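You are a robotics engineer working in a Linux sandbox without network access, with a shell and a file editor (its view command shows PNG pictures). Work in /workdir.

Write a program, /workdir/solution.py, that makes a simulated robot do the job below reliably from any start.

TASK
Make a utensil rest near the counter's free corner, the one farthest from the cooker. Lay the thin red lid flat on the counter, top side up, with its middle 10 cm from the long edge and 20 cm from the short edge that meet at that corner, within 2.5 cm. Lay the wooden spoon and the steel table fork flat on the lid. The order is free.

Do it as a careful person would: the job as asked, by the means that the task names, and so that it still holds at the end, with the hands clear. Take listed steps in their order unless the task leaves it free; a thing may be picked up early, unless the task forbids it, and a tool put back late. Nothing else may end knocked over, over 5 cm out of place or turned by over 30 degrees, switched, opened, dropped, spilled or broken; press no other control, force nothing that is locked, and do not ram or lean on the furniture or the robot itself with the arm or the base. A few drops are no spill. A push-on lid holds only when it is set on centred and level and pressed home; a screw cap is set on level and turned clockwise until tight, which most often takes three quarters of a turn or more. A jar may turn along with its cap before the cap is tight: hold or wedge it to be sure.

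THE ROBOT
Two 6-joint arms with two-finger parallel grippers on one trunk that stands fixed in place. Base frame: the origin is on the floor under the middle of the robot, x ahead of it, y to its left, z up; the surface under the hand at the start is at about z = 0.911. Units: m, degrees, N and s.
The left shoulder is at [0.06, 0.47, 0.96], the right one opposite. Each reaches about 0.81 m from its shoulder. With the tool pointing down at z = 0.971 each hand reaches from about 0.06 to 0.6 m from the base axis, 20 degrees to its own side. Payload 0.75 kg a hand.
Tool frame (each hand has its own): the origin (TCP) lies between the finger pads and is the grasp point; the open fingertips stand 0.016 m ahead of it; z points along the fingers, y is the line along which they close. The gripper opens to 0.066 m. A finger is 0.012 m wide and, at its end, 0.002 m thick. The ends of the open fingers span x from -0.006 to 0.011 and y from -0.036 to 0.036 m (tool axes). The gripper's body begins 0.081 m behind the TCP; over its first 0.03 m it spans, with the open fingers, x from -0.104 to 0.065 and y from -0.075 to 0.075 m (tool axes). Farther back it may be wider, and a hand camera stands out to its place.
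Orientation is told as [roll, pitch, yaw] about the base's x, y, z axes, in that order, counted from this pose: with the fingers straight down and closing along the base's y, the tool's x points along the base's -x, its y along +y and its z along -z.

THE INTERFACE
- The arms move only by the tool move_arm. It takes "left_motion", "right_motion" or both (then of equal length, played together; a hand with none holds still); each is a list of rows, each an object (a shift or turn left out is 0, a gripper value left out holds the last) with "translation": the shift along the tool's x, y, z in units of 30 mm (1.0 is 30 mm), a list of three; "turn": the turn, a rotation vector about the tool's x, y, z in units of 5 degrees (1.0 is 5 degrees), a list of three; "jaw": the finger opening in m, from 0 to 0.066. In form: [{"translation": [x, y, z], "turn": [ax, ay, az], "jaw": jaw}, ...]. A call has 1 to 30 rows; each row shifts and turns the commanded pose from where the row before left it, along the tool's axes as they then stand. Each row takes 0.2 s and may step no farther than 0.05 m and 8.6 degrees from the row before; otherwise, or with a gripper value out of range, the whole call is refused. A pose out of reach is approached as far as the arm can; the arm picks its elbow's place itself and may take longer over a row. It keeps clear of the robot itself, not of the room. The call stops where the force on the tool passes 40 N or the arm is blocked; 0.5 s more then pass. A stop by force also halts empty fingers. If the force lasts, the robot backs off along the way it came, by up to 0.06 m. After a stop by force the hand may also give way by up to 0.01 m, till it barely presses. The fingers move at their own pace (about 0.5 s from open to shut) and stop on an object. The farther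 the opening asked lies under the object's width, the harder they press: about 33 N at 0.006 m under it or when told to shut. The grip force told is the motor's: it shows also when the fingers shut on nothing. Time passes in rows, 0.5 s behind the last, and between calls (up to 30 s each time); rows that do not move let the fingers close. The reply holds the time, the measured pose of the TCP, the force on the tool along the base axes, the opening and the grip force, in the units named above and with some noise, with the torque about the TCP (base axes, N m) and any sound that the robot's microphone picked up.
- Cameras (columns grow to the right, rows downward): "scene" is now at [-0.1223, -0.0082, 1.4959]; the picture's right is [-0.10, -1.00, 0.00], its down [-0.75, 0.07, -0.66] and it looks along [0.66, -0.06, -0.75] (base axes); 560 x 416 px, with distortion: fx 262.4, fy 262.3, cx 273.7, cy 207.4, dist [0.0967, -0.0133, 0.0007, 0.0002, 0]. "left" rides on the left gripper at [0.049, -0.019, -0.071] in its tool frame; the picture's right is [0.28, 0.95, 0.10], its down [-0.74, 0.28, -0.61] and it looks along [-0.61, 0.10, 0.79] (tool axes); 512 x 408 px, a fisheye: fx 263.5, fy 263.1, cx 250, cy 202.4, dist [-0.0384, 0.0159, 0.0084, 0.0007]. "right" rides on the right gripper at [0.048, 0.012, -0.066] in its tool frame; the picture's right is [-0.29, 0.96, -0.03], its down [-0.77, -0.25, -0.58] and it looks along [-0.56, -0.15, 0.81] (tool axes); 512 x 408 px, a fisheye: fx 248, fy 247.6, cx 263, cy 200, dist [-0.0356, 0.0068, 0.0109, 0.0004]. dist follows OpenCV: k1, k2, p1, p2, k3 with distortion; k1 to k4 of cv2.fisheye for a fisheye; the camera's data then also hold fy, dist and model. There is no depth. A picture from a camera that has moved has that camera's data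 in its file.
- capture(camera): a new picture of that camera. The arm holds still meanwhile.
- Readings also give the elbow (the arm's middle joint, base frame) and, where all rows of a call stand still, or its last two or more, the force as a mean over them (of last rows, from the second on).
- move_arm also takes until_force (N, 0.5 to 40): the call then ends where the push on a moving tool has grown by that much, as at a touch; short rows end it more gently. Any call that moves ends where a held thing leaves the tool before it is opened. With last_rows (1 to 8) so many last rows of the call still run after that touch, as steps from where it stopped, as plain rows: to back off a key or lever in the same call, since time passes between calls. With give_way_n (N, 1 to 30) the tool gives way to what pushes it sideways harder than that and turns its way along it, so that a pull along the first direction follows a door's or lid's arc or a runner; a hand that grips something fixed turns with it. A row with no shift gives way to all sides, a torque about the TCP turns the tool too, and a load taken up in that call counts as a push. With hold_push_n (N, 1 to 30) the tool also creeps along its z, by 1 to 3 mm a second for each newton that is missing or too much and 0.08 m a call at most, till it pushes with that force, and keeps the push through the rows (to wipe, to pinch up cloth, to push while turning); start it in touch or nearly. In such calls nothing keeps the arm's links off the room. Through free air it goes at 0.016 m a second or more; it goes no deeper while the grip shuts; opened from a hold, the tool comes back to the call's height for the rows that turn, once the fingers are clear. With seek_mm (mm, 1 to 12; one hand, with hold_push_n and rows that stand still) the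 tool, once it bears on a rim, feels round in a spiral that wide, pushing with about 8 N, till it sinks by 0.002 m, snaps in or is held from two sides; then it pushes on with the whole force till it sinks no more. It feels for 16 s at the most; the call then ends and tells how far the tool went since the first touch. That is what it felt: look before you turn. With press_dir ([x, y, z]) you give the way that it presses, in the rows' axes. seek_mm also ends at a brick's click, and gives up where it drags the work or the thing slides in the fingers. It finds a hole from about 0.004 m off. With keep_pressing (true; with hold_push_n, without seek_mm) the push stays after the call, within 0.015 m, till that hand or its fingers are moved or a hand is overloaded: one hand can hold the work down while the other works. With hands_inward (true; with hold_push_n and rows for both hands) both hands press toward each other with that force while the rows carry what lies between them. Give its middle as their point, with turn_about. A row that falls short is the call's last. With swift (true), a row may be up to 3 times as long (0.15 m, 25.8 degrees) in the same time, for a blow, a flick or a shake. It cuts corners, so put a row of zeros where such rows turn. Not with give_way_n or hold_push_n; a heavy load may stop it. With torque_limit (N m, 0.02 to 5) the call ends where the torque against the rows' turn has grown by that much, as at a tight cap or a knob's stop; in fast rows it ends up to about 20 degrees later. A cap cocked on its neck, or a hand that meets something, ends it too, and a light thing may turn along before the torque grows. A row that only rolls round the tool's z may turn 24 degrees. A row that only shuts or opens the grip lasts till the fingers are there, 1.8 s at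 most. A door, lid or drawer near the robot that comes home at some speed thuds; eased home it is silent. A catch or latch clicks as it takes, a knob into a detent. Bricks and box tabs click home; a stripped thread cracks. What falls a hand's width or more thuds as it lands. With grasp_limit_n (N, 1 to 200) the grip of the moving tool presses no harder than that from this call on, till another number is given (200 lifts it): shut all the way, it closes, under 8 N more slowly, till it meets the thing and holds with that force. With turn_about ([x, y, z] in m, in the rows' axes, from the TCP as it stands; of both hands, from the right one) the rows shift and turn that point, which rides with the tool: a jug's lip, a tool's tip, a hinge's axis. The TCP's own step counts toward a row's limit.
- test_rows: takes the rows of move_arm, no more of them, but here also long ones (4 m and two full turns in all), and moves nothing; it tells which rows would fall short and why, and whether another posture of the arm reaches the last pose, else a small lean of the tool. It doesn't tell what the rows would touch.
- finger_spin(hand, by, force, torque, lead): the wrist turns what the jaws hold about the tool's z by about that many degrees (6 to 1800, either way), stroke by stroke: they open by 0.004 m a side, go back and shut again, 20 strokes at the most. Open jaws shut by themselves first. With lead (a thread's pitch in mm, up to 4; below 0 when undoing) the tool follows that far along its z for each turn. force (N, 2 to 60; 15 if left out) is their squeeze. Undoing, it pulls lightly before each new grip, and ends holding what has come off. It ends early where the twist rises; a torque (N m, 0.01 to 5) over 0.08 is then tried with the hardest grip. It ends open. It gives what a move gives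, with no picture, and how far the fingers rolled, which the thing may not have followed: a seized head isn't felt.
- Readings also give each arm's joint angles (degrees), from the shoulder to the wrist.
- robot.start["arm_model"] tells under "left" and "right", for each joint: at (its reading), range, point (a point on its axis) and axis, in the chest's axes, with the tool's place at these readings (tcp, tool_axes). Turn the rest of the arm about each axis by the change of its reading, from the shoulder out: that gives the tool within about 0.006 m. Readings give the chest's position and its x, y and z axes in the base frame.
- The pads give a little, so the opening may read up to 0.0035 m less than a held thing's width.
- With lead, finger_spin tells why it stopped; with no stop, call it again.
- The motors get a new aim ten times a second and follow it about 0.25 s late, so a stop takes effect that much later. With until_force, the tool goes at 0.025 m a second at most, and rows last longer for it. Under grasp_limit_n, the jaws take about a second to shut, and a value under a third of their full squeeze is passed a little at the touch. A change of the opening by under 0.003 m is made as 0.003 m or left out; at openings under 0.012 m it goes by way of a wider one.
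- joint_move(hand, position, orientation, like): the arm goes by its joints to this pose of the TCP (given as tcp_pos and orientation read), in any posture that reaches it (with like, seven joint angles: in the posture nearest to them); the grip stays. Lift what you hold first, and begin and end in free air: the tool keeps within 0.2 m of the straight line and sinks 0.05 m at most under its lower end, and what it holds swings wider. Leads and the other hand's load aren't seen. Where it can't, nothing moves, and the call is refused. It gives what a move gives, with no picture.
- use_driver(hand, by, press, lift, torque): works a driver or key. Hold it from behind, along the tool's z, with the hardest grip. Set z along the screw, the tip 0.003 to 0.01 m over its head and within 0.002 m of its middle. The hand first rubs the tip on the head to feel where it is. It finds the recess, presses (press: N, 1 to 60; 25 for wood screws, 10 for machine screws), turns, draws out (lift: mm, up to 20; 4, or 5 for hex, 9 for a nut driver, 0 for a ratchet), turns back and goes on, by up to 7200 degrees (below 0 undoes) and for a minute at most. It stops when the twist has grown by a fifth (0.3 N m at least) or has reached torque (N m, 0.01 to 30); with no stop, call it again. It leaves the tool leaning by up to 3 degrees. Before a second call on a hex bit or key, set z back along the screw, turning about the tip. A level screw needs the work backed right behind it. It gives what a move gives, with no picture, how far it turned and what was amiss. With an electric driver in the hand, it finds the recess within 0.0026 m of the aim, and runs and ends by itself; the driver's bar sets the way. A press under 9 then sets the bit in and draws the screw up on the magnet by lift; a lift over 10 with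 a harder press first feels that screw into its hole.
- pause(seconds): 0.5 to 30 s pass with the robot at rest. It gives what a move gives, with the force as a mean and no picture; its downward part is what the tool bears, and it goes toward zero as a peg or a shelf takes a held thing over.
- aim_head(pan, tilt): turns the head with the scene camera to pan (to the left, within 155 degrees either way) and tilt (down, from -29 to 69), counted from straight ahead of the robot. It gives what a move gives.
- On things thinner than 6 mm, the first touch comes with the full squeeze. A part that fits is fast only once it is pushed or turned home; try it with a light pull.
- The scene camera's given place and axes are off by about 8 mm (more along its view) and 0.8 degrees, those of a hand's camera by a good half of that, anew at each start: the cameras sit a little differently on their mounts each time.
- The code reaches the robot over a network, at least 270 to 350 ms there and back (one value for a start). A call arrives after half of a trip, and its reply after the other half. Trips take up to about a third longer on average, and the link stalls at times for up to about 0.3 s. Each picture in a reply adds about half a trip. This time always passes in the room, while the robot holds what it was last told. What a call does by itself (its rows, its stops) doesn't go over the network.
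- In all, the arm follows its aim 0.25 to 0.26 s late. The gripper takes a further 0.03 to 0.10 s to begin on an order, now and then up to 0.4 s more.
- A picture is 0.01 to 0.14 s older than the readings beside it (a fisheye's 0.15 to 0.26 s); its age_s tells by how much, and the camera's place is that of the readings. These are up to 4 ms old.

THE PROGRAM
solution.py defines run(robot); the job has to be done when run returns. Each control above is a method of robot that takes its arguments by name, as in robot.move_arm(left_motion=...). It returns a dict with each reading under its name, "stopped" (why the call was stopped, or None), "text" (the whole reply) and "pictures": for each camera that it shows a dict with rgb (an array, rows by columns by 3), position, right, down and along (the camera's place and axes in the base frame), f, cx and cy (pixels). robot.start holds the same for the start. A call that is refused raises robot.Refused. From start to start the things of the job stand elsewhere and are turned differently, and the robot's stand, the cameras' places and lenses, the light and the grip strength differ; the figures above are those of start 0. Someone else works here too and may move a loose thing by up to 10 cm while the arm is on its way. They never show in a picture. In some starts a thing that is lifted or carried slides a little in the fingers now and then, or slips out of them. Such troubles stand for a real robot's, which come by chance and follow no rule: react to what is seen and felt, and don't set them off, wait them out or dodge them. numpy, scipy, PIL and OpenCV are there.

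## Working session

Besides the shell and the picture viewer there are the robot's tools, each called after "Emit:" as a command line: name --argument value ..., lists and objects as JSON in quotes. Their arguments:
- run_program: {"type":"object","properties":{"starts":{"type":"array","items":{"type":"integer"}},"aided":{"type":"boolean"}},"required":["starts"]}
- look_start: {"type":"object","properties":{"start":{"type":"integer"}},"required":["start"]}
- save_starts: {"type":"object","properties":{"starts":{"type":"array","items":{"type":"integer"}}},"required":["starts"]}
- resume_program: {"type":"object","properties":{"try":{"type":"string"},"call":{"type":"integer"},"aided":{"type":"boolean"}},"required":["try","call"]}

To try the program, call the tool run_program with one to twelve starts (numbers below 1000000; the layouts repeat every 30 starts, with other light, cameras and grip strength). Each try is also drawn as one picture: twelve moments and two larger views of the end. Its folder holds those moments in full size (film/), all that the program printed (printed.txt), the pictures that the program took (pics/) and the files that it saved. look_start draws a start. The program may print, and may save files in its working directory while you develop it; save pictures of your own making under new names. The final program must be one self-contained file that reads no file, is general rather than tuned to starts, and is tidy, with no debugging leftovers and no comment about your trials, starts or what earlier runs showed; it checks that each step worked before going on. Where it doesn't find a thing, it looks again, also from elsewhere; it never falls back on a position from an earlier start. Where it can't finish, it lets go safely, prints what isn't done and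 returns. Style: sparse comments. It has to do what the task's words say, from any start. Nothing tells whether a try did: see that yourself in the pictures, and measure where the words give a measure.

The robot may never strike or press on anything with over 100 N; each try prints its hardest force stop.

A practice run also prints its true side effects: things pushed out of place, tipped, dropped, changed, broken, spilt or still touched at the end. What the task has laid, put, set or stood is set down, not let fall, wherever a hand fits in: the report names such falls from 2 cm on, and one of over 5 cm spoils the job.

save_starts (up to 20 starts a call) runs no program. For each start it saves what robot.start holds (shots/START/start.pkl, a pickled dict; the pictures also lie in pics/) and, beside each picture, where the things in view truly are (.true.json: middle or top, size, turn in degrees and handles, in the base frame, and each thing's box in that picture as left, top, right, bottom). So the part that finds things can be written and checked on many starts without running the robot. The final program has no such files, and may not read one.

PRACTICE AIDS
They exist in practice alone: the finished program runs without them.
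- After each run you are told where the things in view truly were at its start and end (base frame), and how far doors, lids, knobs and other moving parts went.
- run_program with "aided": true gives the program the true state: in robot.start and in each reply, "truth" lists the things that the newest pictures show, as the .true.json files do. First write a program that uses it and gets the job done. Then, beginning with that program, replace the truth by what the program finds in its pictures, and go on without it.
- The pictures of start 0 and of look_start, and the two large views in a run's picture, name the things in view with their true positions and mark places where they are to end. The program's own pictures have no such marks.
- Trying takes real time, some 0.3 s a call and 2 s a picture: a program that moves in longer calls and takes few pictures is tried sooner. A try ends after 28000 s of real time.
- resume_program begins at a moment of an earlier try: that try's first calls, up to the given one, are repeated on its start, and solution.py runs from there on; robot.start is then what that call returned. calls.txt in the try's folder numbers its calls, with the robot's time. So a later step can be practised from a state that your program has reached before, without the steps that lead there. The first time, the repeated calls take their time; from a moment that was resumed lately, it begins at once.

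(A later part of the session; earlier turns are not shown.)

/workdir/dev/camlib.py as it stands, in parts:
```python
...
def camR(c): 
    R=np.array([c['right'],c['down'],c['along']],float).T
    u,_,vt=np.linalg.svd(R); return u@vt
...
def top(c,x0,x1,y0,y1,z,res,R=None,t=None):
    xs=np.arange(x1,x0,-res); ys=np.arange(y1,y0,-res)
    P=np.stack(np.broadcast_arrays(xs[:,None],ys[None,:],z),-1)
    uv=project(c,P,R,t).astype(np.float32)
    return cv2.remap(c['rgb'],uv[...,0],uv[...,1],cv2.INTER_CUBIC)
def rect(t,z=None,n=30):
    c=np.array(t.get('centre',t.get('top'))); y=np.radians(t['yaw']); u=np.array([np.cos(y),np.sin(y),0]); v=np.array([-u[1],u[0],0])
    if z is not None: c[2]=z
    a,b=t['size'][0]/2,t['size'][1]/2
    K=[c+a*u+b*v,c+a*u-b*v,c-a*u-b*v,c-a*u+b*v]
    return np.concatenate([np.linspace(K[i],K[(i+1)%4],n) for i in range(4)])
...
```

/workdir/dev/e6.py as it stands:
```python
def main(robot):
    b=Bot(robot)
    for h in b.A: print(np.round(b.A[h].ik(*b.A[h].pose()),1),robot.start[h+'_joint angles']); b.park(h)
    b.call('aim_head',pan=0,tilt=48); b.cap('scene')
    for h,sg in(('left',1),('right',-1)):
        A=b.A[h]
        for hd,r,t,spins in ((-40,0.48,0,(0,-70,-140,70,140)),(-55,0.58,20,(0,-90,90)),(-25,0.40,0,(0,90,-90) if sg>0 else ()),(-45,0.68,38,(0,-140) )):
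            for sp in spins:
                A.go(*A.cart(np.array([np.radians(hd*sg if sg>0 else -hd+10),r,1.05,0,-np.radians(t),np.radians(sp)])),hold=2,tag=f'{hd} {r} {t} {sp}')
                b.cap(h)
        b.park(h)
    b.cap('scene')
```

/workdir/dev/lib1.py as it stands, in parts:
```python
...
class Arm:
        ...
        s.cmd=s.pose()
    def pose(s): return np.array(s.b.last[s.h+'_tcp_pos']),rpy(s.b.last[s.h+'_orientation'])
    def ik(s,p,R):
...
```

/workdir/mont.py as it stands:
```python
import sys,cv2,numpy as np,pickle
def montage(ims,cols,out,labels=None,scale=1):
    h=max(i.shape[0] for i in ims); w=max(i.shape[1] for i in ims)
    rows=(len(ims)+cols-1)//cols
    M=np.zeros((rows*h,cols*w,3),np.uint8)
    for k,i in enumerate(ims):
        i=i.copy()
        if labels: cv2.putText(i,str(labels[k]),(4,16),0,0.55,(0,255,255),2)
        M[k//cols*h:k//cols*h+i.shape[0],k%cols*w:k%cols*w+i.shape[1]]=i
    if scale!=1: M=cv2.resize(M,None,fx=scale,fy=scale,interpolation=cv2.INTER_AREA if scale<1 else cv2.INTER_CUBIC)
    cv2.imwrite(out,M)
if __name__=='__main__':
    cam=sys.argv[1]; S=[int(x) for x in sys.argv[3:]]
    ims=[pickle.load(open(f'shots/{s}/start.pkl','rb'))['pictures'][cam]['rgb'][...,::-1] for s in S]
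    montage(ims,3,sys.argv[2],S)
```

Emit:
run_program --starts '[11,8,0]' --aided true

```text
start 11: the program ran to its end; ended at 165 s after 61 calls; force stops 0; side effects: none; picture: runs/009_start11/film.png
truly, at the start (base frame, m): lid middle [0.436, -0.337, 0.927], turned -27.0 degrees; laminate counter top [0.736, -0.527, 0.909], turned -84.0 degrees; wooden spoon middle [0.612, -0.237, 0.917], turned 169.0 degrees; fork middle [0.542, 0.06, 0.919], turned 116.0 degrees; potato masher middle [0.663, -0.454, 0.939], turned 58.0 degrees
truly, at the end (base frame, m): lid middle [0.436, -0.337, 0.927], turned -27.0 degrees; laminate counter top [0.736, -0.527, 0.909], turned -84.0 degrees; wooden spoon middle [0.612, -0.237, 0.917], turned 169.0 degrees; fork middle [0.542, 0.06, 0.919], turned 116.0 degrees
0, 0, 0, 0, 0, 0, 0, 0, 0, 0, 0, 0, 0, 0, 0]
33 -45 0.68 38 -140 t=87.8 left [0.5387, 0.0038, 1.0453] err [-2.  14.5 -4.7] rot [ 2.7  0.1 -2.4] F [-3.1, 1.6, -1.5] gap 0.0659 0.1  
   path not ok [0, 1, 1, 1, 1, 1, 1, 1, 1, 1, 1, 1, 1, 1, 1, 1, 1, 1, 1, 1, 1]
35 retract t=93.3 left [0.2472, 0.3145, 1.1495] err [10.5 21.2  9.5] rot [ 2.  -0.6 -2.4] F [9.1, -6.9, 9.4] gap 0.0659 0.1  
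36 park t=98.2 left [0.1767, 0.7305, 1.1593] err [26.2 27.4 19.3] rot [ 0.5 -0.4 -2.8] F [-4.3, -9.9, -8.7] gap 0.0659 0.1  
38 -40 0.48 0 0 t=107.5 right [0.3662, -0.1024, 1.0516] err [-2.2 -0.2  1.6] rot [-0.  -0.4 -0. ] F [-14.2, -18.4, -11.3] gap 0.0659 0.1  
40 -40 0.48 0 -70 t=111.2 right [0.3674, -0.1015, 1.0506] err [-1.   0.7  0.6] rot [-0.1  0.   0.3] F [-13.1, -17.0, -10.2] gap 0.0659 0.0  
42 -40 0.48 0 -140 t=114.9 right [0.3687, -0.1005, 1.0497] err [ 0.3  1.7 -0.3] rot [ 0.1 -0.2  0.2] F [-5.5, -5.9, -3.1] gap 0.0659 0.0  
45 -40 0.48 0 70 t=123.4 right [0.3695, -0.1015, 1.0504] err [1.1 0.7 0.4] rot [-0.1 -0.2 -0.4] F [-5.6, -7.3, -2.5] gap 0.0659 0.1  
47 -40 0.48 0 140 t=127.2 right [0.3699, -0.1013, 1.0501] err [1.5 0.9 0.1] rot [-0.1 -0.3 -0.2] F [-7.3, -8.8, -4.4] gap 0.0659 0.1  
49 -55 0.58 20 0 t=132.8 right [0.3057, 0.0532, 1.0491] err [ 0.7 -2.6 -0.9] rot [-0.6 -0.3  0.1] F [-7.2, -15.0, -4.2] gap 0.0659 0.1  
51 -55 0.58 20 -90 t=137.1 right [0.3059, 0.0567, 1.0487] err [ 0.9  0.9 -1.3] rot [-0.3 -0.3  0.3] F [4.5, 9.5, 9.3] gap 0.0659 0.1  
53 -55 0.58 20 90 t=143.9 right [0.3061, 0.056, 1.0478] err [ 1.1  0.2 -2.2] rot [-0.5 -0.2 -0.4] F [-11.6, -25.2, -12.1] gap 0.0659 0.1  
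   path not ok [1, 1, 1, 1, 1, 1, 1, 1, 1, 0, 0, 0, 0, 0, 0]
55 -45 0.68 38 0 t=148.1 right [0.4324, 0.0852, 1.0477] err [-17.5  -1.9  -2.3] rot [-5.1 -3.6  8.4] F [-3.1, -4.7, 1.4] gap 0.0659 0.1  ['right hand out of reach, approached as far as the arm can: row 14 (row 14: the arm is stretched; short by 0.007 m and 3.0 degrees)']
   path not ok [0, 0, 0, 0, 0, 0, 0, 0, 0, 0, 0, 0, 0, 0, 0, 0, 0, 0, 0, 0]
57 -45 0.68 38 -140 t=153.8 right [0.4341, 0.0844, 1.0485] err [-15.8  -2.7  -1.5] rot [-5.1 -3.7  8.4] F [-3.6, -5.0, 2.1] gap 0.0659 0.0  
   path not ok [0, 1, 1, 1, 1, 1, 1, 1, 1, 1, 1, 1, 1, 1, 1, 1, 1, 1, 1, 1, 1]
59 retract t=159.4 right [0.2357, -0.2852, 1.1535] err [ 32.4 -20.1  13.5] rot [-4.3 -3.6  8.1] F [6.7, 10.2, 7.6] gap 0.0659 0.1  
60 park t=164.6 right [0.2447, -0.7346, 1.1831] err [ 94.2 -31.7  43.1] rot [-3.4 -3.8  8.6] F [3.2, -4.3, 6.8] gap 0.0659 0.1

start 8: the program ran to its end; ended at 168 s after 61 calls; force stops 0; side effects: none; picture: runs/009_start8/film.png
truly, at the start (base frame, m): lid middle [0.396, -0.36, 0.923], turned -89.0 degrees; laminate counter top [0.693, -0.545, 0.905], turned -91.0 degrees; wooden spoon middle [0.613, -0.123, 0.912], turned -52.0 degrees; fork middle [0.669, 0.089, 0.916], turned -30.0 degrees
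truly, at the end (base frame, m): lid middle [0.396, -0.36, 0.923], turned -89.0 degrees; laminate counter top [0.693, -0.545, 0.905], turned -91.0 degrees; wooden spoon middle [0.613, -0.123, 0.912], turned -52.0 degrees; fork middle [0.669, 0.089, 0.916], turned -30.0 degrees; pepper mill head middle [0.582, -0.615, 1.048], turned to 0.0 degrees (shut 0.0, open 360.0); salt shaker middle [0.582, -0.776, 0.948], turned -92.0 degrees
truly, parts that move: pepper mill head turns from 0 (shut) to 360 (open) degrees: 0 at the start, 0 to 0 on the way, 0 at the end
 0, 0, 0, 0, 0, 0, 0, 0, 0, 0, 0, 0, 0, 0, 0, 0, 0, 0, 0]
33 -45 0.68 38 -140 t=89.3 left [0.5412, 0.0063, 1.0354] err [  0.4  17.  -14.6] rot [ 3.6  0.7 -2.3] F [16.3, -14.9, 6.4] gap 0.066 0.1  
   path not ok [0, 1, 1, 1, 1, 1, 1, 1, 1, 1, 1, 1, 1, 1, 1, 1, 1, 1, 1, 1, 1]
35 retract t=94.9 left [0.251, 0.317, 1.1518] err [14.2 23.7 11.8] rot [ 2.2 -0.6 -3. ] F [7.3, -7.5, 7.6] gap 0.066 0.1  
36 park t=99.8 left [0.1788, 0.7329, 1.1644] err [28.2 29.8 24.4] rot [ 1.3 -0.9 -3.1] F [-3.7, -9.2, -9.5] gap 0.066 0.1  
38 -40 0.48 0 0 t=108.9 right [0.3662, -0.1053, 1.0511] err [-2.3 -3.1  1.1] rot [ 0.  -0.1  0.1] F [-15.7, -19.0, -10.8] gap 0.066 0.0  
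40 -40 0.48 0 -70 t=112.7 right [0.3672, -0.1032, 1.0508] err [-1.3 -1.   0.8] rot [0.  0.  0.5] F [-12.0, -11.9, -6.0] gap 0.066 0.0  
42 -40 0.48 0 -140 t=116.6 right [0.3684, -0.1018, 1.0513] err [-0.1  0.4  1.3] rot [ 0.4 -0.2  0.1] F [1.6, 2.1, 4.3] gap 0.066 0.0  
45 -40 0.48 0 70 t=125.2 right [0.368, -0.1027, 1.0513] err [-0.5 -0.5  1.3] rot [ 0.  -0.1 -0.1] F [1.6, 2.4, 3.8] gap 0.066 0.1  
47 -40 0.48 0 140 t=129.0 right [0.3685, -0.1028, 1.0513] err [-0.  -0.6  1.3] rot [ 0.  -0.2 -0.4] F [-5.4, -6.7, -2.6] gap 0.066 0.0  
49 -55 0.58 20 0 t=134.6 right [0.3042, 0.0519, 1.0494] err [-0.9 -3.9 -0.6] rot [-0.3 -0.1  0.2] F [-11.1, -25.6, -9.9] gap 0.066 0.0  
51 -55 0.58 20 -90 t=139.0 right [0.3051, 0.0544, 1.0509] err [-0.  -1.4  0.9] rot [-0.3 -0.3  0.2] F [-11.7, -27.8, -11.7] gap 0.066 0.1  
53 -55 0.58 20 90 t=146.0 right [0.3053, 0.0548, 1.0481] err [ 0.2 -1.  -1.9] rot [-0.4 -0.1 -0.2] F [-4.2, -8.0, -2.1] gap 0.066 0.1  
   path not ok [1, 1, 1, 1, 1, 1, 1, 1, 1, 0, 0, 0, 0, 0, 0]
55 -45 0.68 38 0 t=150.3 right [0.4392, 0.0842, 1.053] err [-10.8  -2.9   3. ] rot [-2.8 -2.7  5.4] F [-4.3, -5.9, 0.6] gap 0.066 0.1  ['right hand out of reach, approached as far as the arm can: row 15 (row 15: the arm is stretched; short by 0.012 m and 7.0 degrees)']
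   path not ok [0, 0, 0, 0, 0, 0, 0, 0, 0, 0, 0, 0, 0, 0, 0, 0, 0, 0, 0, 0]
57 -45 0.68 38 -140 t=156.1 right [0.4391, 0.0836, 1.0468] err [-10.9  -3.5  -3.2] rot [-3.6 -2.1  5.6] F [-5.5, -7.7, -0.8] gap 0.066 0.0  
   path not ok [0, 1, 1, 1, 1, 1, 1, 1, 1, 1, 1, 1, 1, 1, 1, 1, 1, 1, 1, 1, 1]
59 retract t=161.7 right [0.2239, -0.2799, 1.1448] err [ 20.5 -14.8   4.8] rot [-3.  -2.3  5.3] F [7.5, 10.8, 9.7] gap 0.066 0.1  
60 park t=167.0 right [0.2102, -0.7242, 1.164] err [ 59.6 -21.3  24. ] rot [-1.8 -2.7  5.9] F [-3.5, 6.4, -6.1] gap 0.066 0.1

start 0: the program ran to its end; ended at 169 s after 61 calls; force stops 0; side effects: none; picture: runs/009_start0/film.png
truly, at the start (base frame, m): lid middle [0.414, -0.203, 0.929], turned -86.0 degrees; laminate counter top [0.715, -0.423, 0.911], turned -85.0 degrees; wooden spoon middle [0.516, -0.101, 0.919], turned -74.0 degrees; fork middle [0.515, 0.205, 0.922], turned 66.0 degrees; pepper mill head middle [0.594, -0.477, 1.054], turned to 0.0 degrees (shut 0.0, open 360.0); pepper mill middle [0.594, -0.477, 0.97], turned -69.0 degrees
truly, at the end (base frame, m): lid middle [0.414, -0.203, 0.929], turned -86.0 degrees; laminate counter top [0.715, -0.423, 0.911], turned -85.0 degrees; wooden spoon middle [0.516, -0.101, 0.919], turned -74.0 degrees; fork middle [0.515, 0.205, 0.922], turned 66.0 degrees; pepper mill head middle [0.594, -0.477, 1.054], turned to 0.0 degrees (shut 0.0, open 360.0)
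truly, parts that move: pepper mill head turns from 0 (shut) to 360 (open) degrees: 0 at the start, 0 to 0 on the way, 0 at the end
0, 0, 0, 0, 0, 0, 0, 0, 0, 0, 0, 0, 0, 0, 0, 0, 0]
33 -45 0.68 38 -140 t=90.2 left [0.5405, -0.0012, 1.037] err [ -0.2   9.6 -13. ] rot [ 2.3  0.9 -1. ] F [-6.9, 7.2, -6.5] gap 0.0661 0.1  
   path not ok [0, 1, 1, 1, 1, 1, 1, 1, 1, 1, 1, 1, 1, 1, 1, 1, 1, 1, 1, 1, 1]
35 retract t=95.8 left [0.246, 0.3035, 1.144] err [ 9.3 10.3  4. ] rot [ 1.1 -0.2 -1.8] F [8.7, -9.6, 8.6] gap 0.0661 0.0  
36 park t=100.6 left [0.163, 0.718, 1.1488] err [12.5 15.   8.8] rot [-0.3 -0.4 -1.9] F [-4.2, -12.0, -11.3] gap 0.0661 0.1  
38 -40 0.48 0 0 t=109.8 right [0.3701, -0.1032, 1.0524] err [ 1.7 -0.9  2.4] rot [ 0.3  0.1 -0.3] F [-16.3, -20.4, -12.3] gap 0.0661 0.0  
40 -40 0.48 0 -70 t=113.6 right [0.3701, -0.1019, 1.0529] err [1.7 0.4 2.9] rot [ 0.3 -0.3 -0.1] F [-6.1, -7.3, -3.5] gap 0.0661 0.1  
42 -40 0.48 0 -140 t=117.5 right [0.3703, -0.1024, 1.052] err [ 1.9 -0.1  2. ] rot [ 0.2 -0.3 -0.1] F [-0.6, 0.3, 3.1] gap 0.0661 0.0  
45 -40 0.48 0 70 t=126.2 right [0.3701, -0.1022, 1.0518] err [1.7 0.1 1.8] rot [ 0.1 -0.  -0.4] F [-6.0, -7.7, -4.7] gap 0.0661 0.0  
47 -40 0.48 0 140 t=130.1 right [0.3698, -0.1019, 1.0519] err [1.4 0.4 1.9] rot [ 0.1  0.1 -0.3] F [-3.9, -2.4, 1.3] gap 0.0661 0.1  
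49 -55 0.58 20 0 t=135.6 right [0.3085, 0.055, 1.0514] err [ 3.5 -0.7  1.4] rot [-0.  -0.5  0.1] F [0.8, -0.1, 4.2] gap 0.0661 0.0  
51 -55 0.58 20 -90 t=140.0 right [0.3082, 0.0561, 1.0501] err [3.2 0.4 0.1] rot [-0.3 -0.3 -0.1] F [-9.8, -21.0, -10.1] gap 0.0661 0.1  
53 -55 0.58 20 90 t=147.0 right [0.3075, 0.0556, 1.0479] err [ 2.5 -0.1 -2.1] rot [-0.5 -0.1 -0.6] F [-11.2, -24.2, -12.4] gap 0.0661 0.0  
   path not ok [1, 1, 1, 1, 1, 1, 1, 1, 1, 0, 0, 0, 0, 0, 0]
55 -45 0.68 38 0 t=151.0 right [0.4249, 0.0836, 1.0521] err [-25.   -3.4   2.1] rot [-7.8 -5.8 13.7] F [-4.8, -6.9, 2.1] gap 0.0661 0.0  ['right hand out of reach, approached as far as the arm can: row 13 (row 13: the arm is stretched; short by 0.007 m and 3.0 degrees)']
   path not ok [0, 0, 0, 0, 0, 0, 0, 0, 0, 0, 0, 0, 0, 0, 0, 0, 0, 0, 0, 0]
57 -45 0.68 38 -140 t=156.9 right [0.4268, 0.0853, 1.0338] err [-23.1  -1.7 -16.2] rot [-8.7 -5.  13.7] F [9.5, 16.3, 4.6] gap 0.0661 0.1  
   path not ok [0, 1, 1, 1, 1, 1, 1, 1, 1, 1, 1, 1, 1, 1, 1, 1, 1, 1, 1, 1, 1]
59 retract t=162.6 right [0.2593, -0.2998, 1.1651] err [ 56.  -34.6  25.1] rot [-7.3 -5.9 13.5] F [7.6, 10.7, 10.4] gap 0.0661 0.1  
60 park t=167.9 right [0.3093, -0.7473, 1.2102] err [158.8 -44.3  70.2] rot [-5.3 -5.1 13.8] F [14.4, -14.8, 17.9] gap 0.0661 0.0
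```

```bash
cd /workdir/dev; cat > an1.py <<'E'
from camlib import *
def caps(run):
    L=pickle.load(open(f'../runs/{run}/log.pkl','rb')); last=L[0][2]; out=[]
    for i,(n,k,r) in enumerate(L):
        if 'left_tcp_pos' in r: last=r
        if n=='capture': out.append((i,k['camera'],r['pictures'][k['camera']],last,r.get('truth')))
    return out
if __name__=='__main__':
    C=caps('009_start11'); ims=[];lab=[]
    for i,cam,c,r,T in C[:12]:
        ims.append(top(c,0.2,0.8,-0.4,0.35,0.909,0.0015)[...,::-1]); lab.append(f'{i}{cam}')
    montage(ims,3,'../v/a.png',lab)
E
python3 an1.py
```

```text
(no output)
```

View /workdir/v/a.png

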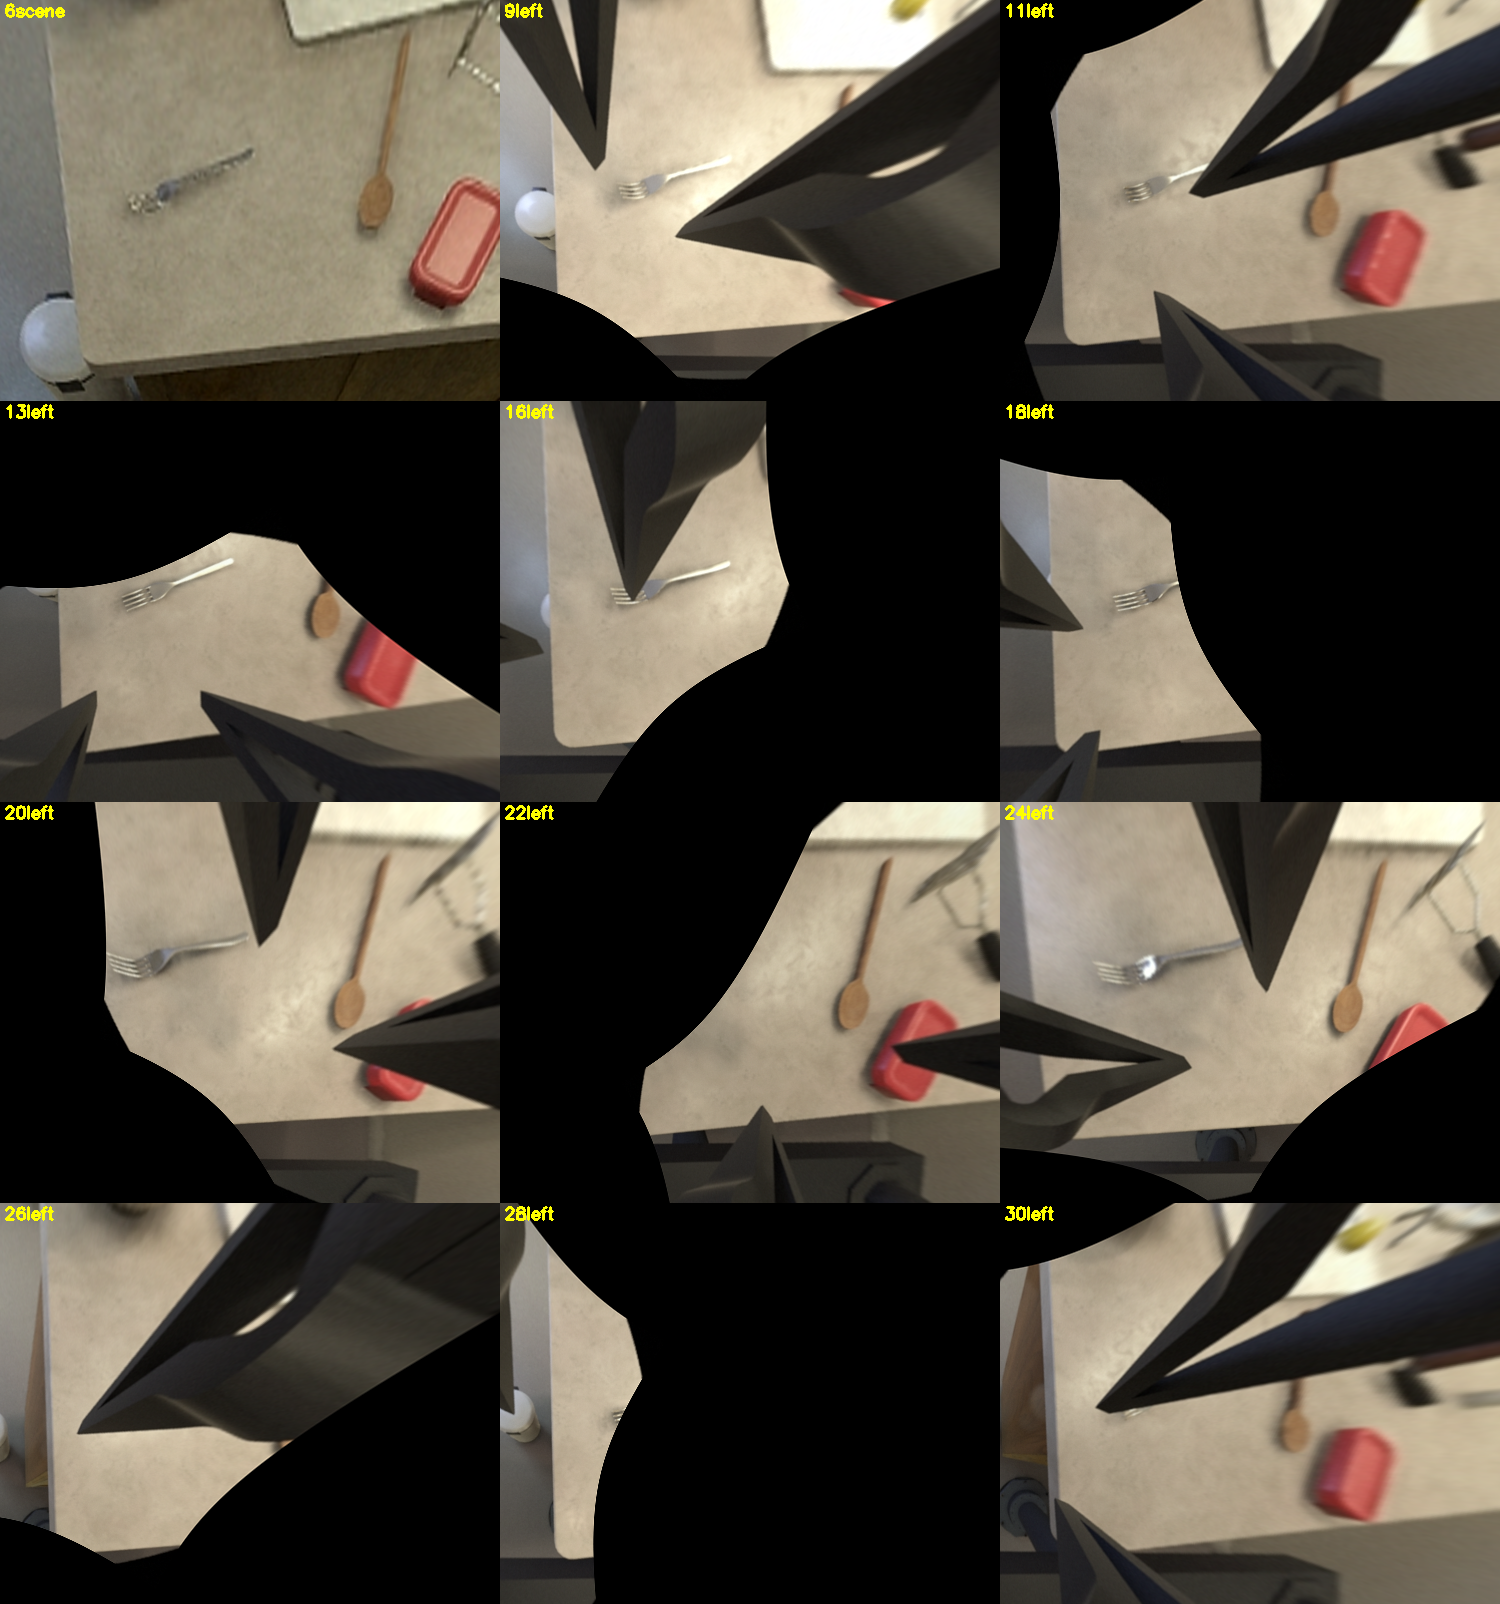

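```bash
cd /workdir/dev; cat > ba.py <<'E'
from an1 import *
from scipy.optimize import least_squares
from scipy import ndimage as ndi
R0=np.diag([-1.,1.,-1.])
def rpy(o): return Rot.from_euler('xyz',o,degrees=True).as_matrix()@R0
def rv(v): return Rot.from_rotvec(v).as_matrix()
def rays(c,uv):
    K=np.array([[c['f'],0,c['cx']],[0,c['fy'],c['cy']],[0,0,1]]); uv=np.asarray(uv,float).reshape(-1,1,2)
    if c['model']=='fisheye': n=cv2.fisheye.undistortPoints(uv,K,np.array(c['dist'],float))
    else: n=cv2.undistortPoints(uv,K,np.array(c['dist'],float))
    n=np.c_[n.reshape(-1,2),np.ones(len(n))]; return n/np.linalg.norm(n,axis=1)[:,None]
X0,X1,Y0,Y1,RES=0.25,0.9,-0.6,0.45,0.0015
def tex(c,z,R=None,t=None):
    im=top(c,X0,X1,Y0,Y1,z,RES,R,t).astype(np.float32)
    g=im.mean(2); ch=im/(g[...,None]+1)
    xs=np.arange(X1,X0,-RES); ys=np.arange(Y1,Y0,-RES); t=c['position']
    near=np.hypot(xs[:,None]-t[0],ys[None]-t[1])<(0.36 if c['model']=='fisheye' else 2)
    br=(g>90)&near
    med=np.median(ch[br],axis=0); gm=np.median(g[br])
    m=(np.abs(ch-med).max(2)<0.06)&(g>0.6*gm)&near
    m=ndi.binary_erosion(m,iterations=4)
    lg=np.log(g+1); mf=m.astype(np.float32)
    G=lambda a,s: cv2.GaussianBlur(a,(0,0),s)
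    hp=G(lg*mf,1.2)/(G(mf,1.2)+1e-6)-G(lg*mf,5)/(G(mf,5)+1e-6)
    hp=hp*mf
    return np.clip(hp,-0.025,0.025),m
if __name__=='__main__':
    C=caps(sys.argv[1]); ims=[];lab=[]
    for i,cam,c,r,T in C[:6]:
        hp,m=tex(c,0.909); ims.append(cv2.cvtColor(np.uint8(128+hp*5000),8)); lab.append(f'{i}{cam}')
    montage(ims,2,'../v/a.png',lab)
E
python3 ba.py 009_start11
```

```text
(no output)
```

View /workdir/v/a.png

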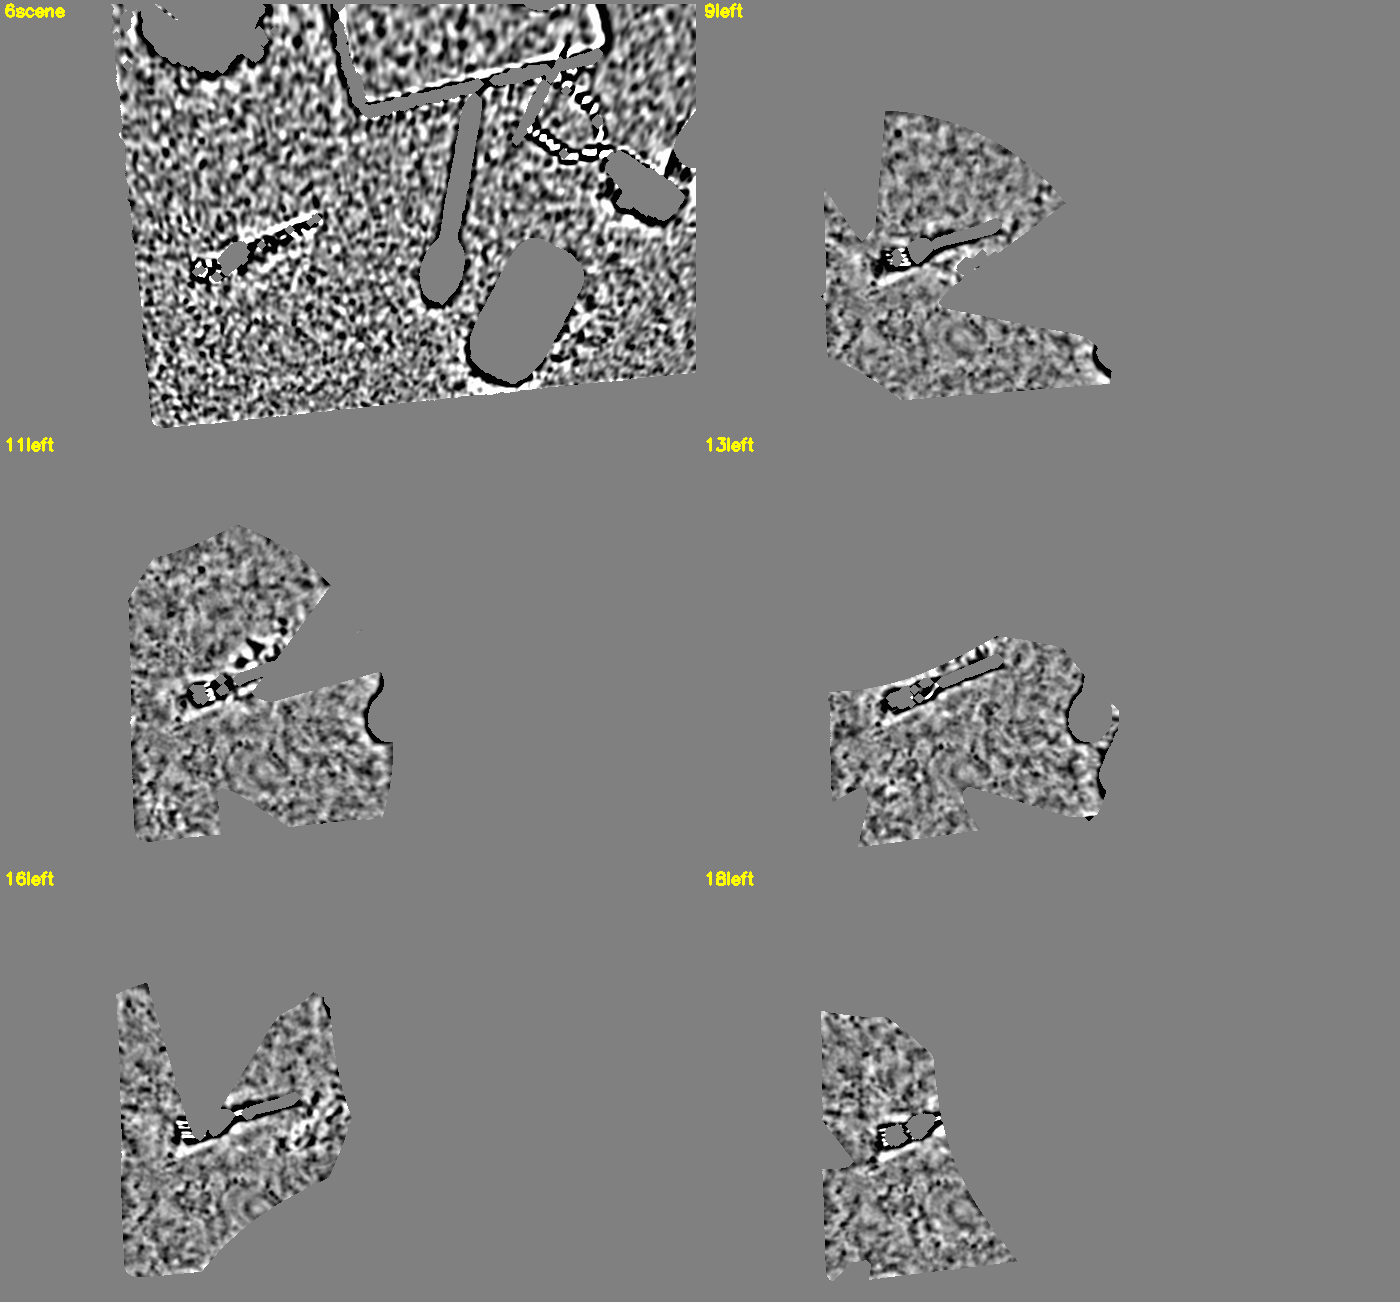

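```bash
cd /workdir/dev; cat > ba2.py <<'E'
from ba import *
run=sys.argv[1]
C=[x for x in caps(run) if x[1]!='scene']
Ts={t['name']:t for t in caps(run)[0][4]}; z=Ts['laminate counter']['top'][2]
N=len(C); x=np.zeros((N,6))
def pose(i,v):
    c=C[i][2]; p=np.array(C[i][3][C[i][1]+'_tcp_pos']); Q=rv(v[:3])
    return Q@camR(c),p+Q@(c['position']-p)+v[3:]
def w2(u,v): return np.c_[X1-np.asarray(v)*RES,Y1-np.asarray(u)*RES,np.full(len(u),z)]
for it,(S,thr) in enumerate([(34,0.5),(22,0.5),(10,0.5),(5,0.5)]):
    P=[pose(i,x[i]) for i in range(N)]; TX=[tex(C[i][2],z,*P[i]) for i in range(N)]
    M=[]; r=16
    for i in range(N):
      for j in range(i+1,N):
        (a,ma),(b,mb)=TX[i],TX[j]; A=[];B=[]
        okk=cv2.blur((ma&mb).astype(np.float32),(2*r+1,2*r+1))>0.9
        for v in range(r+S,a.shape[0]-r-S,18):
          for u in range(r+S,a.shape[1]-r-S,18):
            if not okk[v,u]: continue
            pa=a[v-r:v+r+1,u-r:u+r+1]
            if (np.abs(pa)>0.024).mean()>0.03: continue
            s=cv2.matchTemplate(b[v-r-S:v+r+S+1,u-r-S:u+r+S+1],pa,cv2.TM_CCOEFF_NORMED)
            k=np.unravel_index(s.argmax(),s.shape)
            if s[k]<thr or min(k)==0 or max(k)==2*S: continue
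            f=lambda m,c,p:(m-p)/(2*(m-2*c+p))
            A.append((u,v));B.append((u+k[1]-S+f(s[k[0],k[1]-1],s[k],s[k[0],k[1]+1]),v+k[0]-S+f(s[k[0]-1,k[1]],s[k],s[k[0]+1,k[1]])))
        if len(A)>=4:
            ra=(w2(*np.array(A).T)-P[i][1])@P[i][0]; rb=(w2(*np.array(B).T)-P[j][1])@P[j][0]
            M.append((i,j,ra,rb))
    def res(xx):
        xx=xx.reshape(N,6); P=[pose(i,xx[i]) for i in range(N)]; out=[]
        for i,j,ra,rb in M:
            da=ra@P[i][0].T; db=rb@P[j][0].T
            pa=P[i][1]+da*((z-P[i][1][2])/da[:,2:]); pb=P[j][1]+db*((z-P[j][1][2])/db[:,2:])
            sc=0.22/(0.5*(P[i][1][2]+P[j][1][2])-z)
            out.append((pa-pb)[:,:2].ravel()/0.001*sc)
        out.append((xx/[0.1,0.1,0.1,0.015,0.015,0.015]).ravel()); return np.concatenate(out)
    from scipy.sparse import lil_matrix
    n=sum(2*len(m[2]) for m in M); Sp=lil_matrix((n+6*N,6*N)); k=0
    for i,j,ra,rb in M: Sp[k:k+2*len(ra),6*i:6*i+6]=1; Sp[k:k+2*len(ra),6*j:6*j+6]=1; k+=2*len(ra)
    for q in range(6*N): Sp[n+q,q]=1
    xx=x.ravel().copy()
    for k in range(12):
        r0=res(xx); J=np.zeros((len(r0),6*N))
        for q in range(6*N):
            d=xx.copy(); d[q]+=1e-6; J[:,q]=(res(d)-r0)/1e-6
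        w=np.ones(len(r0)); e=np.hypot(r0[:n:2],r0[1:n:2]); w[:n]=np.repeat(1/(1+(e/max(1.5,12*0.7**k*(it==0)))**2),2)
        xx-=np.linalg.solve(J.T@(J*w[:,None]),J.T@(w*r0))
        if it>0 and k>2: break
    x=xx.reshape(N,6); print(it,len(M),n//2,np.median(e),(e<2).mean())
cnt=np.zeros(N,int)
for i,j,ra,rb in M: cnt[i]+=len(ra); cnt[j]+=len(ra)
for i in range(N):
    h=C[i][1]; r=C[i][3]; q=r[h+'_joint angles']; hd=np.radians(q[0]*(-1 if h=='left' else 1)); H=rv([0,0,hd]); Rt=rpy(r[h+'_orientation'])
    print(h,cnt[i],np.round(q,0)[[0,1,3,4,5,6]],'arm-frame rot',np.round(np.degrees(H.T@x[i,:3]),1),'pos',np.round(H.T@x[i,3:]*1000,1))
pickle.dump((x,cnt),open(f'ba_{run}.pkl','wb'))
ims=[top(C[i][2],0.25,0.75,-0.45,0.35,z,0.0015,*pose(i,x[i]))[...,::-1].copy() for i in range(N)]
for im in ims:
    for T in Ts.values():
        if T.get('size'):
            for p in rect(T,n=300):
                u,v=int(round((0.35-p[1])/0.0015)),int(round((0.75-p[0])/0.0015))
                if 0<=u<im.shape[1] and 0<=v<im.shape[0]: im[v,u]=(0,255,0)
montage([ims[k] for k in(1,2,3,5,7,10,13,14,15,17,18,20)],3,'../v/a.png')
E
for s in 8 0 11; do python3 ba2.py 009_start$s; done
```

```text
0 188 4266 0.7466863042827461 0.8973277074542897
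1 218 5422 0.3645786989983928 0.9893028402803393
2 219 5589 0.3584377717370257 0.9919484702093397
3 217 5451 0.36293290775144693 0.9886259401944597
left 392 [40. 26. 55.  1. 99. -0.] arm-frame rot [4.  1.3 1.2] pos [ 4.4 -2.1 -3.9]
left 789 [ 40.  26.  55.   0.  99. -70.] arm-frame rot [4.2 1.3 1.2] pos [ 6.7  0.5 -4.1]
left 740 [  40.   26.   55.    0.   99. -140.] arm-frame rot [4.3 1.2 1.1] pos [ 9.6 -0.6 -4. ]
left 463 [40. 26. 56.  0. 98. 69.] arm-frame rot [3.8 1.1 1.1] pos [ 5.8 -4.5 -3.8]
left 403 [ 40.  26.  56.   0.  99. 140.] arm-frame rot [4.2 0.9 1.1] pos [ 9.3 -4.4 -4.1]
left 587 [55. 35. 42.  0. 84.  0.] arm-frame rot [3.5 1.2 1.3] pos [ 7.1  2.2 -6.6]
left 587 [ 55.  35.  42.   0.  83. -90.] arm-frame rot [3.8 1.3 1.5] pos [10.3  5.1 -5.2]
left 551 [55. 35. 43.  0. 83. 90.] arm-frame rot [3.6 1.1 1.4] pos [10.1 -1.  -5.9]
left 301 [25.  9. 82.  1. 90. -0.] arm-frame rot [4.1 1.4 0.3] pos [ 1.5 -4.6 -2.6]
left 38 [25.  9. 82.  1. 90. 89.] arm-frame rot [3.9 0.6 0.2] pos [ 3.  -7.3 -5. ]
left 226 [ 25.   9.  82.   1.  90. -90.] arm-frame rot [4.3 1.1 0.5] pos [ 4.5 -2.6 -4.7]
left 249 [44. 52. 14.  0. 77. -4.] arm-frame rot [3.1 1.2 2. ] pos [ 1.6 -1.3 -9.7]
left 554 [  44.   50.   22.    0.   73. -144.] arm-frame rot [3.6 1.1 2. ] pos [ 8.8 -0.3 -5.9]
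right 465 [50. 25. 57. -0. 98. -0.] arm-frame rot [-3.1 -4.5 -0.4] pos [ 0.1 10.3  5.3]
right 622 [50. 25. 56.  0. 98. 70.] arm-frame rot [-3.2 -4.7 -0.4] pos [10.5 13.8  5.6]
right 345 [ 50.  25.  56.   0.  98. 140.] arm-frame rot [-3.3 -4.5 -0.5] pos [17.7  5.   6.7]
right 607 [ 50.  25.  56.  -0.  99. -70.] arm-frame rot [-3.2 -4.4 -0.4] pos [-0.3 -0.4  5.5]
right 697 [  50.   25.   56.   -0.   99. -140.] arm-frame rot [-3.6 -4.6 -0.5] pos [ 9.5 -4.3  6.5]
right 559 [65. 34. 45. -0. 82. -0.] arm-frame rot [-2.3 -4.4 -0.3] pos [-5.2 14.7  5.1]
right 552 [65. 34. 44. -0. 82. 90.] arm-frame rot [-2.7 -4.5 -0.5] pos [ 7.8 17.4 10. ]
right 177 [ 65.  34.  44.  -0.  82. -90.] arm-frame rot [-2.8 -3.7 -0.3] pos [-2.6  2.   8. ]
right 311 [56. 53. 13.  0. 76. -6.] arm-frame rot [-2.1 -2.5 -0.5] pos [-7.5 16.4 -6.9]
right 687 [ 56.  53.  14.   0.  77. 134.] arm-frame rot [-2.1 -4.4 -0.6] pos [ 7.5 13.1 17.7]
0 218 4900 0.5008250469872927 0.9595918367346938
1 218 5121 0.3051691182637317 0.984182776801406
2 218 5010 0.2846016068420745 0.9946107784431137
3 220 5102 0.2982334707644071 0.9905919247353979
left 666 [40. 26. 55.  0. 99. -0.] arm-frame rot [ 0.2 -2.2  0.7] pos [-6.1  3.5 -0.5]
left 669 [ 40.  26.  56.   0.  99. -70.] arm-frame rot [-0.3 -2.4  0.7] pos [ 0.2  5.5 -0.5]
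left 543 [  40.   26.   56.    0.   99. -140.] arm-frame rot [-0.5 -1.9  0.7] pos [ 4.2  0.7 -0.1]
left 497 [40. 26. 56.  0. 99. 70.] arm-frame rot [ 0.2 -1.7  0.7] pos [-5.9 -2.8 -0.3]
left 510 [ 40.  26.  56.   0.  99. 140.] arm-frame rot [-0.2 -1.5  0.7] pos [-0.1 -5.3 -0.2]
left 389 [55. 34. 43.  0. 83.  0.] arm-frame rot [-0.5 -2.2  0.7] pos [-7.7 -0.5  0.6]
left 246 [ 55.  34.  43.   0.  82. -90.] arm-frame rot [-0.9 -2.2  0.5] pos [-0.2  0.7  4. ]
left 492 [55. 35. 43.  0. 83. 90.] arm-frame rot [-0.6 -1.7  0.6] pos [-6.4 -7.8  1.4]
left 547 [25.  9. 82.  1. 90.  0.] arm-frame rot [ 0.2 -2.1  0.7] pos [-3.5  6.5 -0.2]
left 182 [25.  9. 82.  1. 90. 90.] arm-frame rot [ 0.1 -1.7  0.6] pos [-2.2 -1.3 -0.5]
left 565 [ 25.   9.  82.   1.  90. -90.] arm-frame rot [-0.4 -2.2  0.7] pos [ 4.4  7.8 -1.1]
left 163 [45. 52. 15.  0. 76. -2.] arm-frame rot [-0.8 -2.4  0.3] pos [-3.7 -1.9  1.7]
left 424 [  44.   53.   17.    0.   75. -142.] arm-frame rot [-1.3 -1.9 -0.3] pos [ 3.  -7.4  7.6]
right 341 [50. 26. 55.  0. 99.  0.] arm-frame rot [2.  1.6 0. ] pos [ 1.4 -5.6 -1.2]
right 265 [50. 26. 55.  0. 99. 70.] arm-frame rot [1.5 2.  0. ] pos [-6.4 -4.9 -1. ]
right 99 [ 50.  26.  55.  -0.  99. 140.] arm-frame rot [1.8 2.6 0. ] pos [-7.8  2.8 -0.4]
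right 469 [ 50.  26.  55.   0.  99. -70.] arm-frame rot [2.5 2.  0. ] pos [ 5.   0.8 -0.8]
right 506 [  50.   26.   55.    0.   99. -140.] arm-frame rot [2.3 2.5 0. ] pos [-0.4  7.1 -0.6]
right 603 [65. 34. 43. -0. 82. -0.] arm-frame rot [1.5 1.6 0.1] pos [ 3.3 -9.6 -3.3]
right 565 [65. 35. 42. -0. 83. 90.] arm-frame rot [ 0.9  2.2 -0.1] pos [-5.2 -6.7 -6.1]
right 443 [ 65.  35.  42.  -0.  83. -90.] arm-frame rot [2.1 2.2 0.3] pos [ 6.4 -1.  -2.2]
right 471 [ 57.  52.  14.  -0.  79. -15.] arm-frame rot [1.2 1.6 0.5] pos [ 2.9 -9.6 -3.7]
right 549 [ 57.  52.  18.  -0.  76. 125.] arm-frame rot [0.8 2.3 0.1] pos [-6.  -4.3 -9.7]
0 192 3590 0.918009928706958 0.8050139275766016
1 213 5894 0.3947583689125629 0.9867662029182219
2 217 6017 0.4031422931924213 0.9870367292670766
3 213 5994 0.39315086871803656 0.9866533199866533
left 715 [40. 25. 56.  0. 98. -0.] arm-frame rot [-4.5 -4.2  3.4] pos [ -1.8 -12.    8.3]
left 891 [ 40.  25.  56.   0.  98. -70.] arm-frame rot [-4.1 -4.5  3.3] pos [-4.6 -4.7  7.4]
left 799 [  40.   25.   56.    0.   98. -140.] arm-frame rot [-4.2 -4.9  3.3] pos [1.5 0.9 7.4]
left 589 [40. 25. 56.  0. 98. 69.] arm-frame rot [-4.9 -4.5  3.3] pos [  6.6 -11.8   9. ]
left 517 [ 40.  25.  56.   1.  98. 139.] arm-frame rot [-4.7 -4.9  3.4] pos [ 9.4 -4.2  8.6]
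left 654 [55. 33. 44.  0. 82.  0.] arm-frame rot [-5.4 -4.3  2.9] pos [ -6.6 -12.9  12.2]
left 541 [ 55.  34.  44.   0.  82. -90.] arm-frame rot [-5.2 -4.8  3. ] pos [-8.6 -2.3 10.4]
left 704 [55. 34. 44.  0. 82. 90.] arm-frame rot [-5.9 -4.7  2.7] pos [  2.6 -10.   16.8]
left 578 [25.  9. 82.  1. 90. -1.] arm-frame rot [-4.4 -4.   4. ] pos [  1.1 -11.1   8.3]
left 155 [24.  9. 82.  1. 90. 89.] arm-frame rot [-4.9 -4.5  3.9] pos [11.1 -8.8  8.6]
left 464 [ 24.   9.  82.   1.  90. -90.] arm-frame rot [-3.9 -4.5  4. ] pos [-0.7 -2.   6.5]
left 230 [44. 50. 20.  0. 74. -4.] arm-frame rot [-6.  -4.1  1.4] pos [-1.3 -9.  13.6]
left 634 [  44.   50.   21.    0.   73. -144.] arm-frame rot [-5.7 -5.   1.9] pos [ 1.   3.7 15.1]
right 399 [50. 25. 56. -0. 98.  0.] arm-frame rot [-1.8  0.2 -3.3] pos [ 8.8  2.7 -6.5]
right 491 [50. 26. 55.  0. 99. 70.] arm-frame rot [-2.3 -0.1 -3.3] pos [ 8.8 -0.5 -6.5]
right 318 [ 50.  26.  55.  -0.  98. 140.] arm-frame rot [-2.8  0.2 -3.4] pos [ 6.1 -1.4 -6.2]
right 613 [ 50.  26.  55.  -0.  99. -70.] arm-frame rot [-2.2  1.  -3.3] pos [ 6.6  3.8 -6.4]
right 527 [  50.   26.   55.   -0.   99. -140.] arm-frame rot [-2.8  0.8 -3.3] pos [ 4.7  1.7 -6.6]
right 456 [65. 34. 44. -0. 82. -0.] arm-frame rot [-0.8  0.2 -2.9] pos [ 9.9 -1.1 -7.8]
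right 506 [65. 35. 43. -0. 82. 90.] arm-frame rot [-1.5 -0.3 -3.2] pos [ 9.  -4.8 -8.4]
right 232 [ 65.  35.  43.  -1.  83. -90.] arm-frame rot [-1.8  1.2 -3.4] pos [ 7.8  0.9 -8.9]
right 247 [56. 52. 15. -0. 76. -9.] arm-frame rot [-0.1  0.3 -3. ] pos [ 8.2  1.8 -7.9]
right 728 [ 56.  54.  13.  -0.  78. 131.] arm-frame rot [-0.8 -0.  -3.5] pos [ 6.  -3.  -8.9]
```

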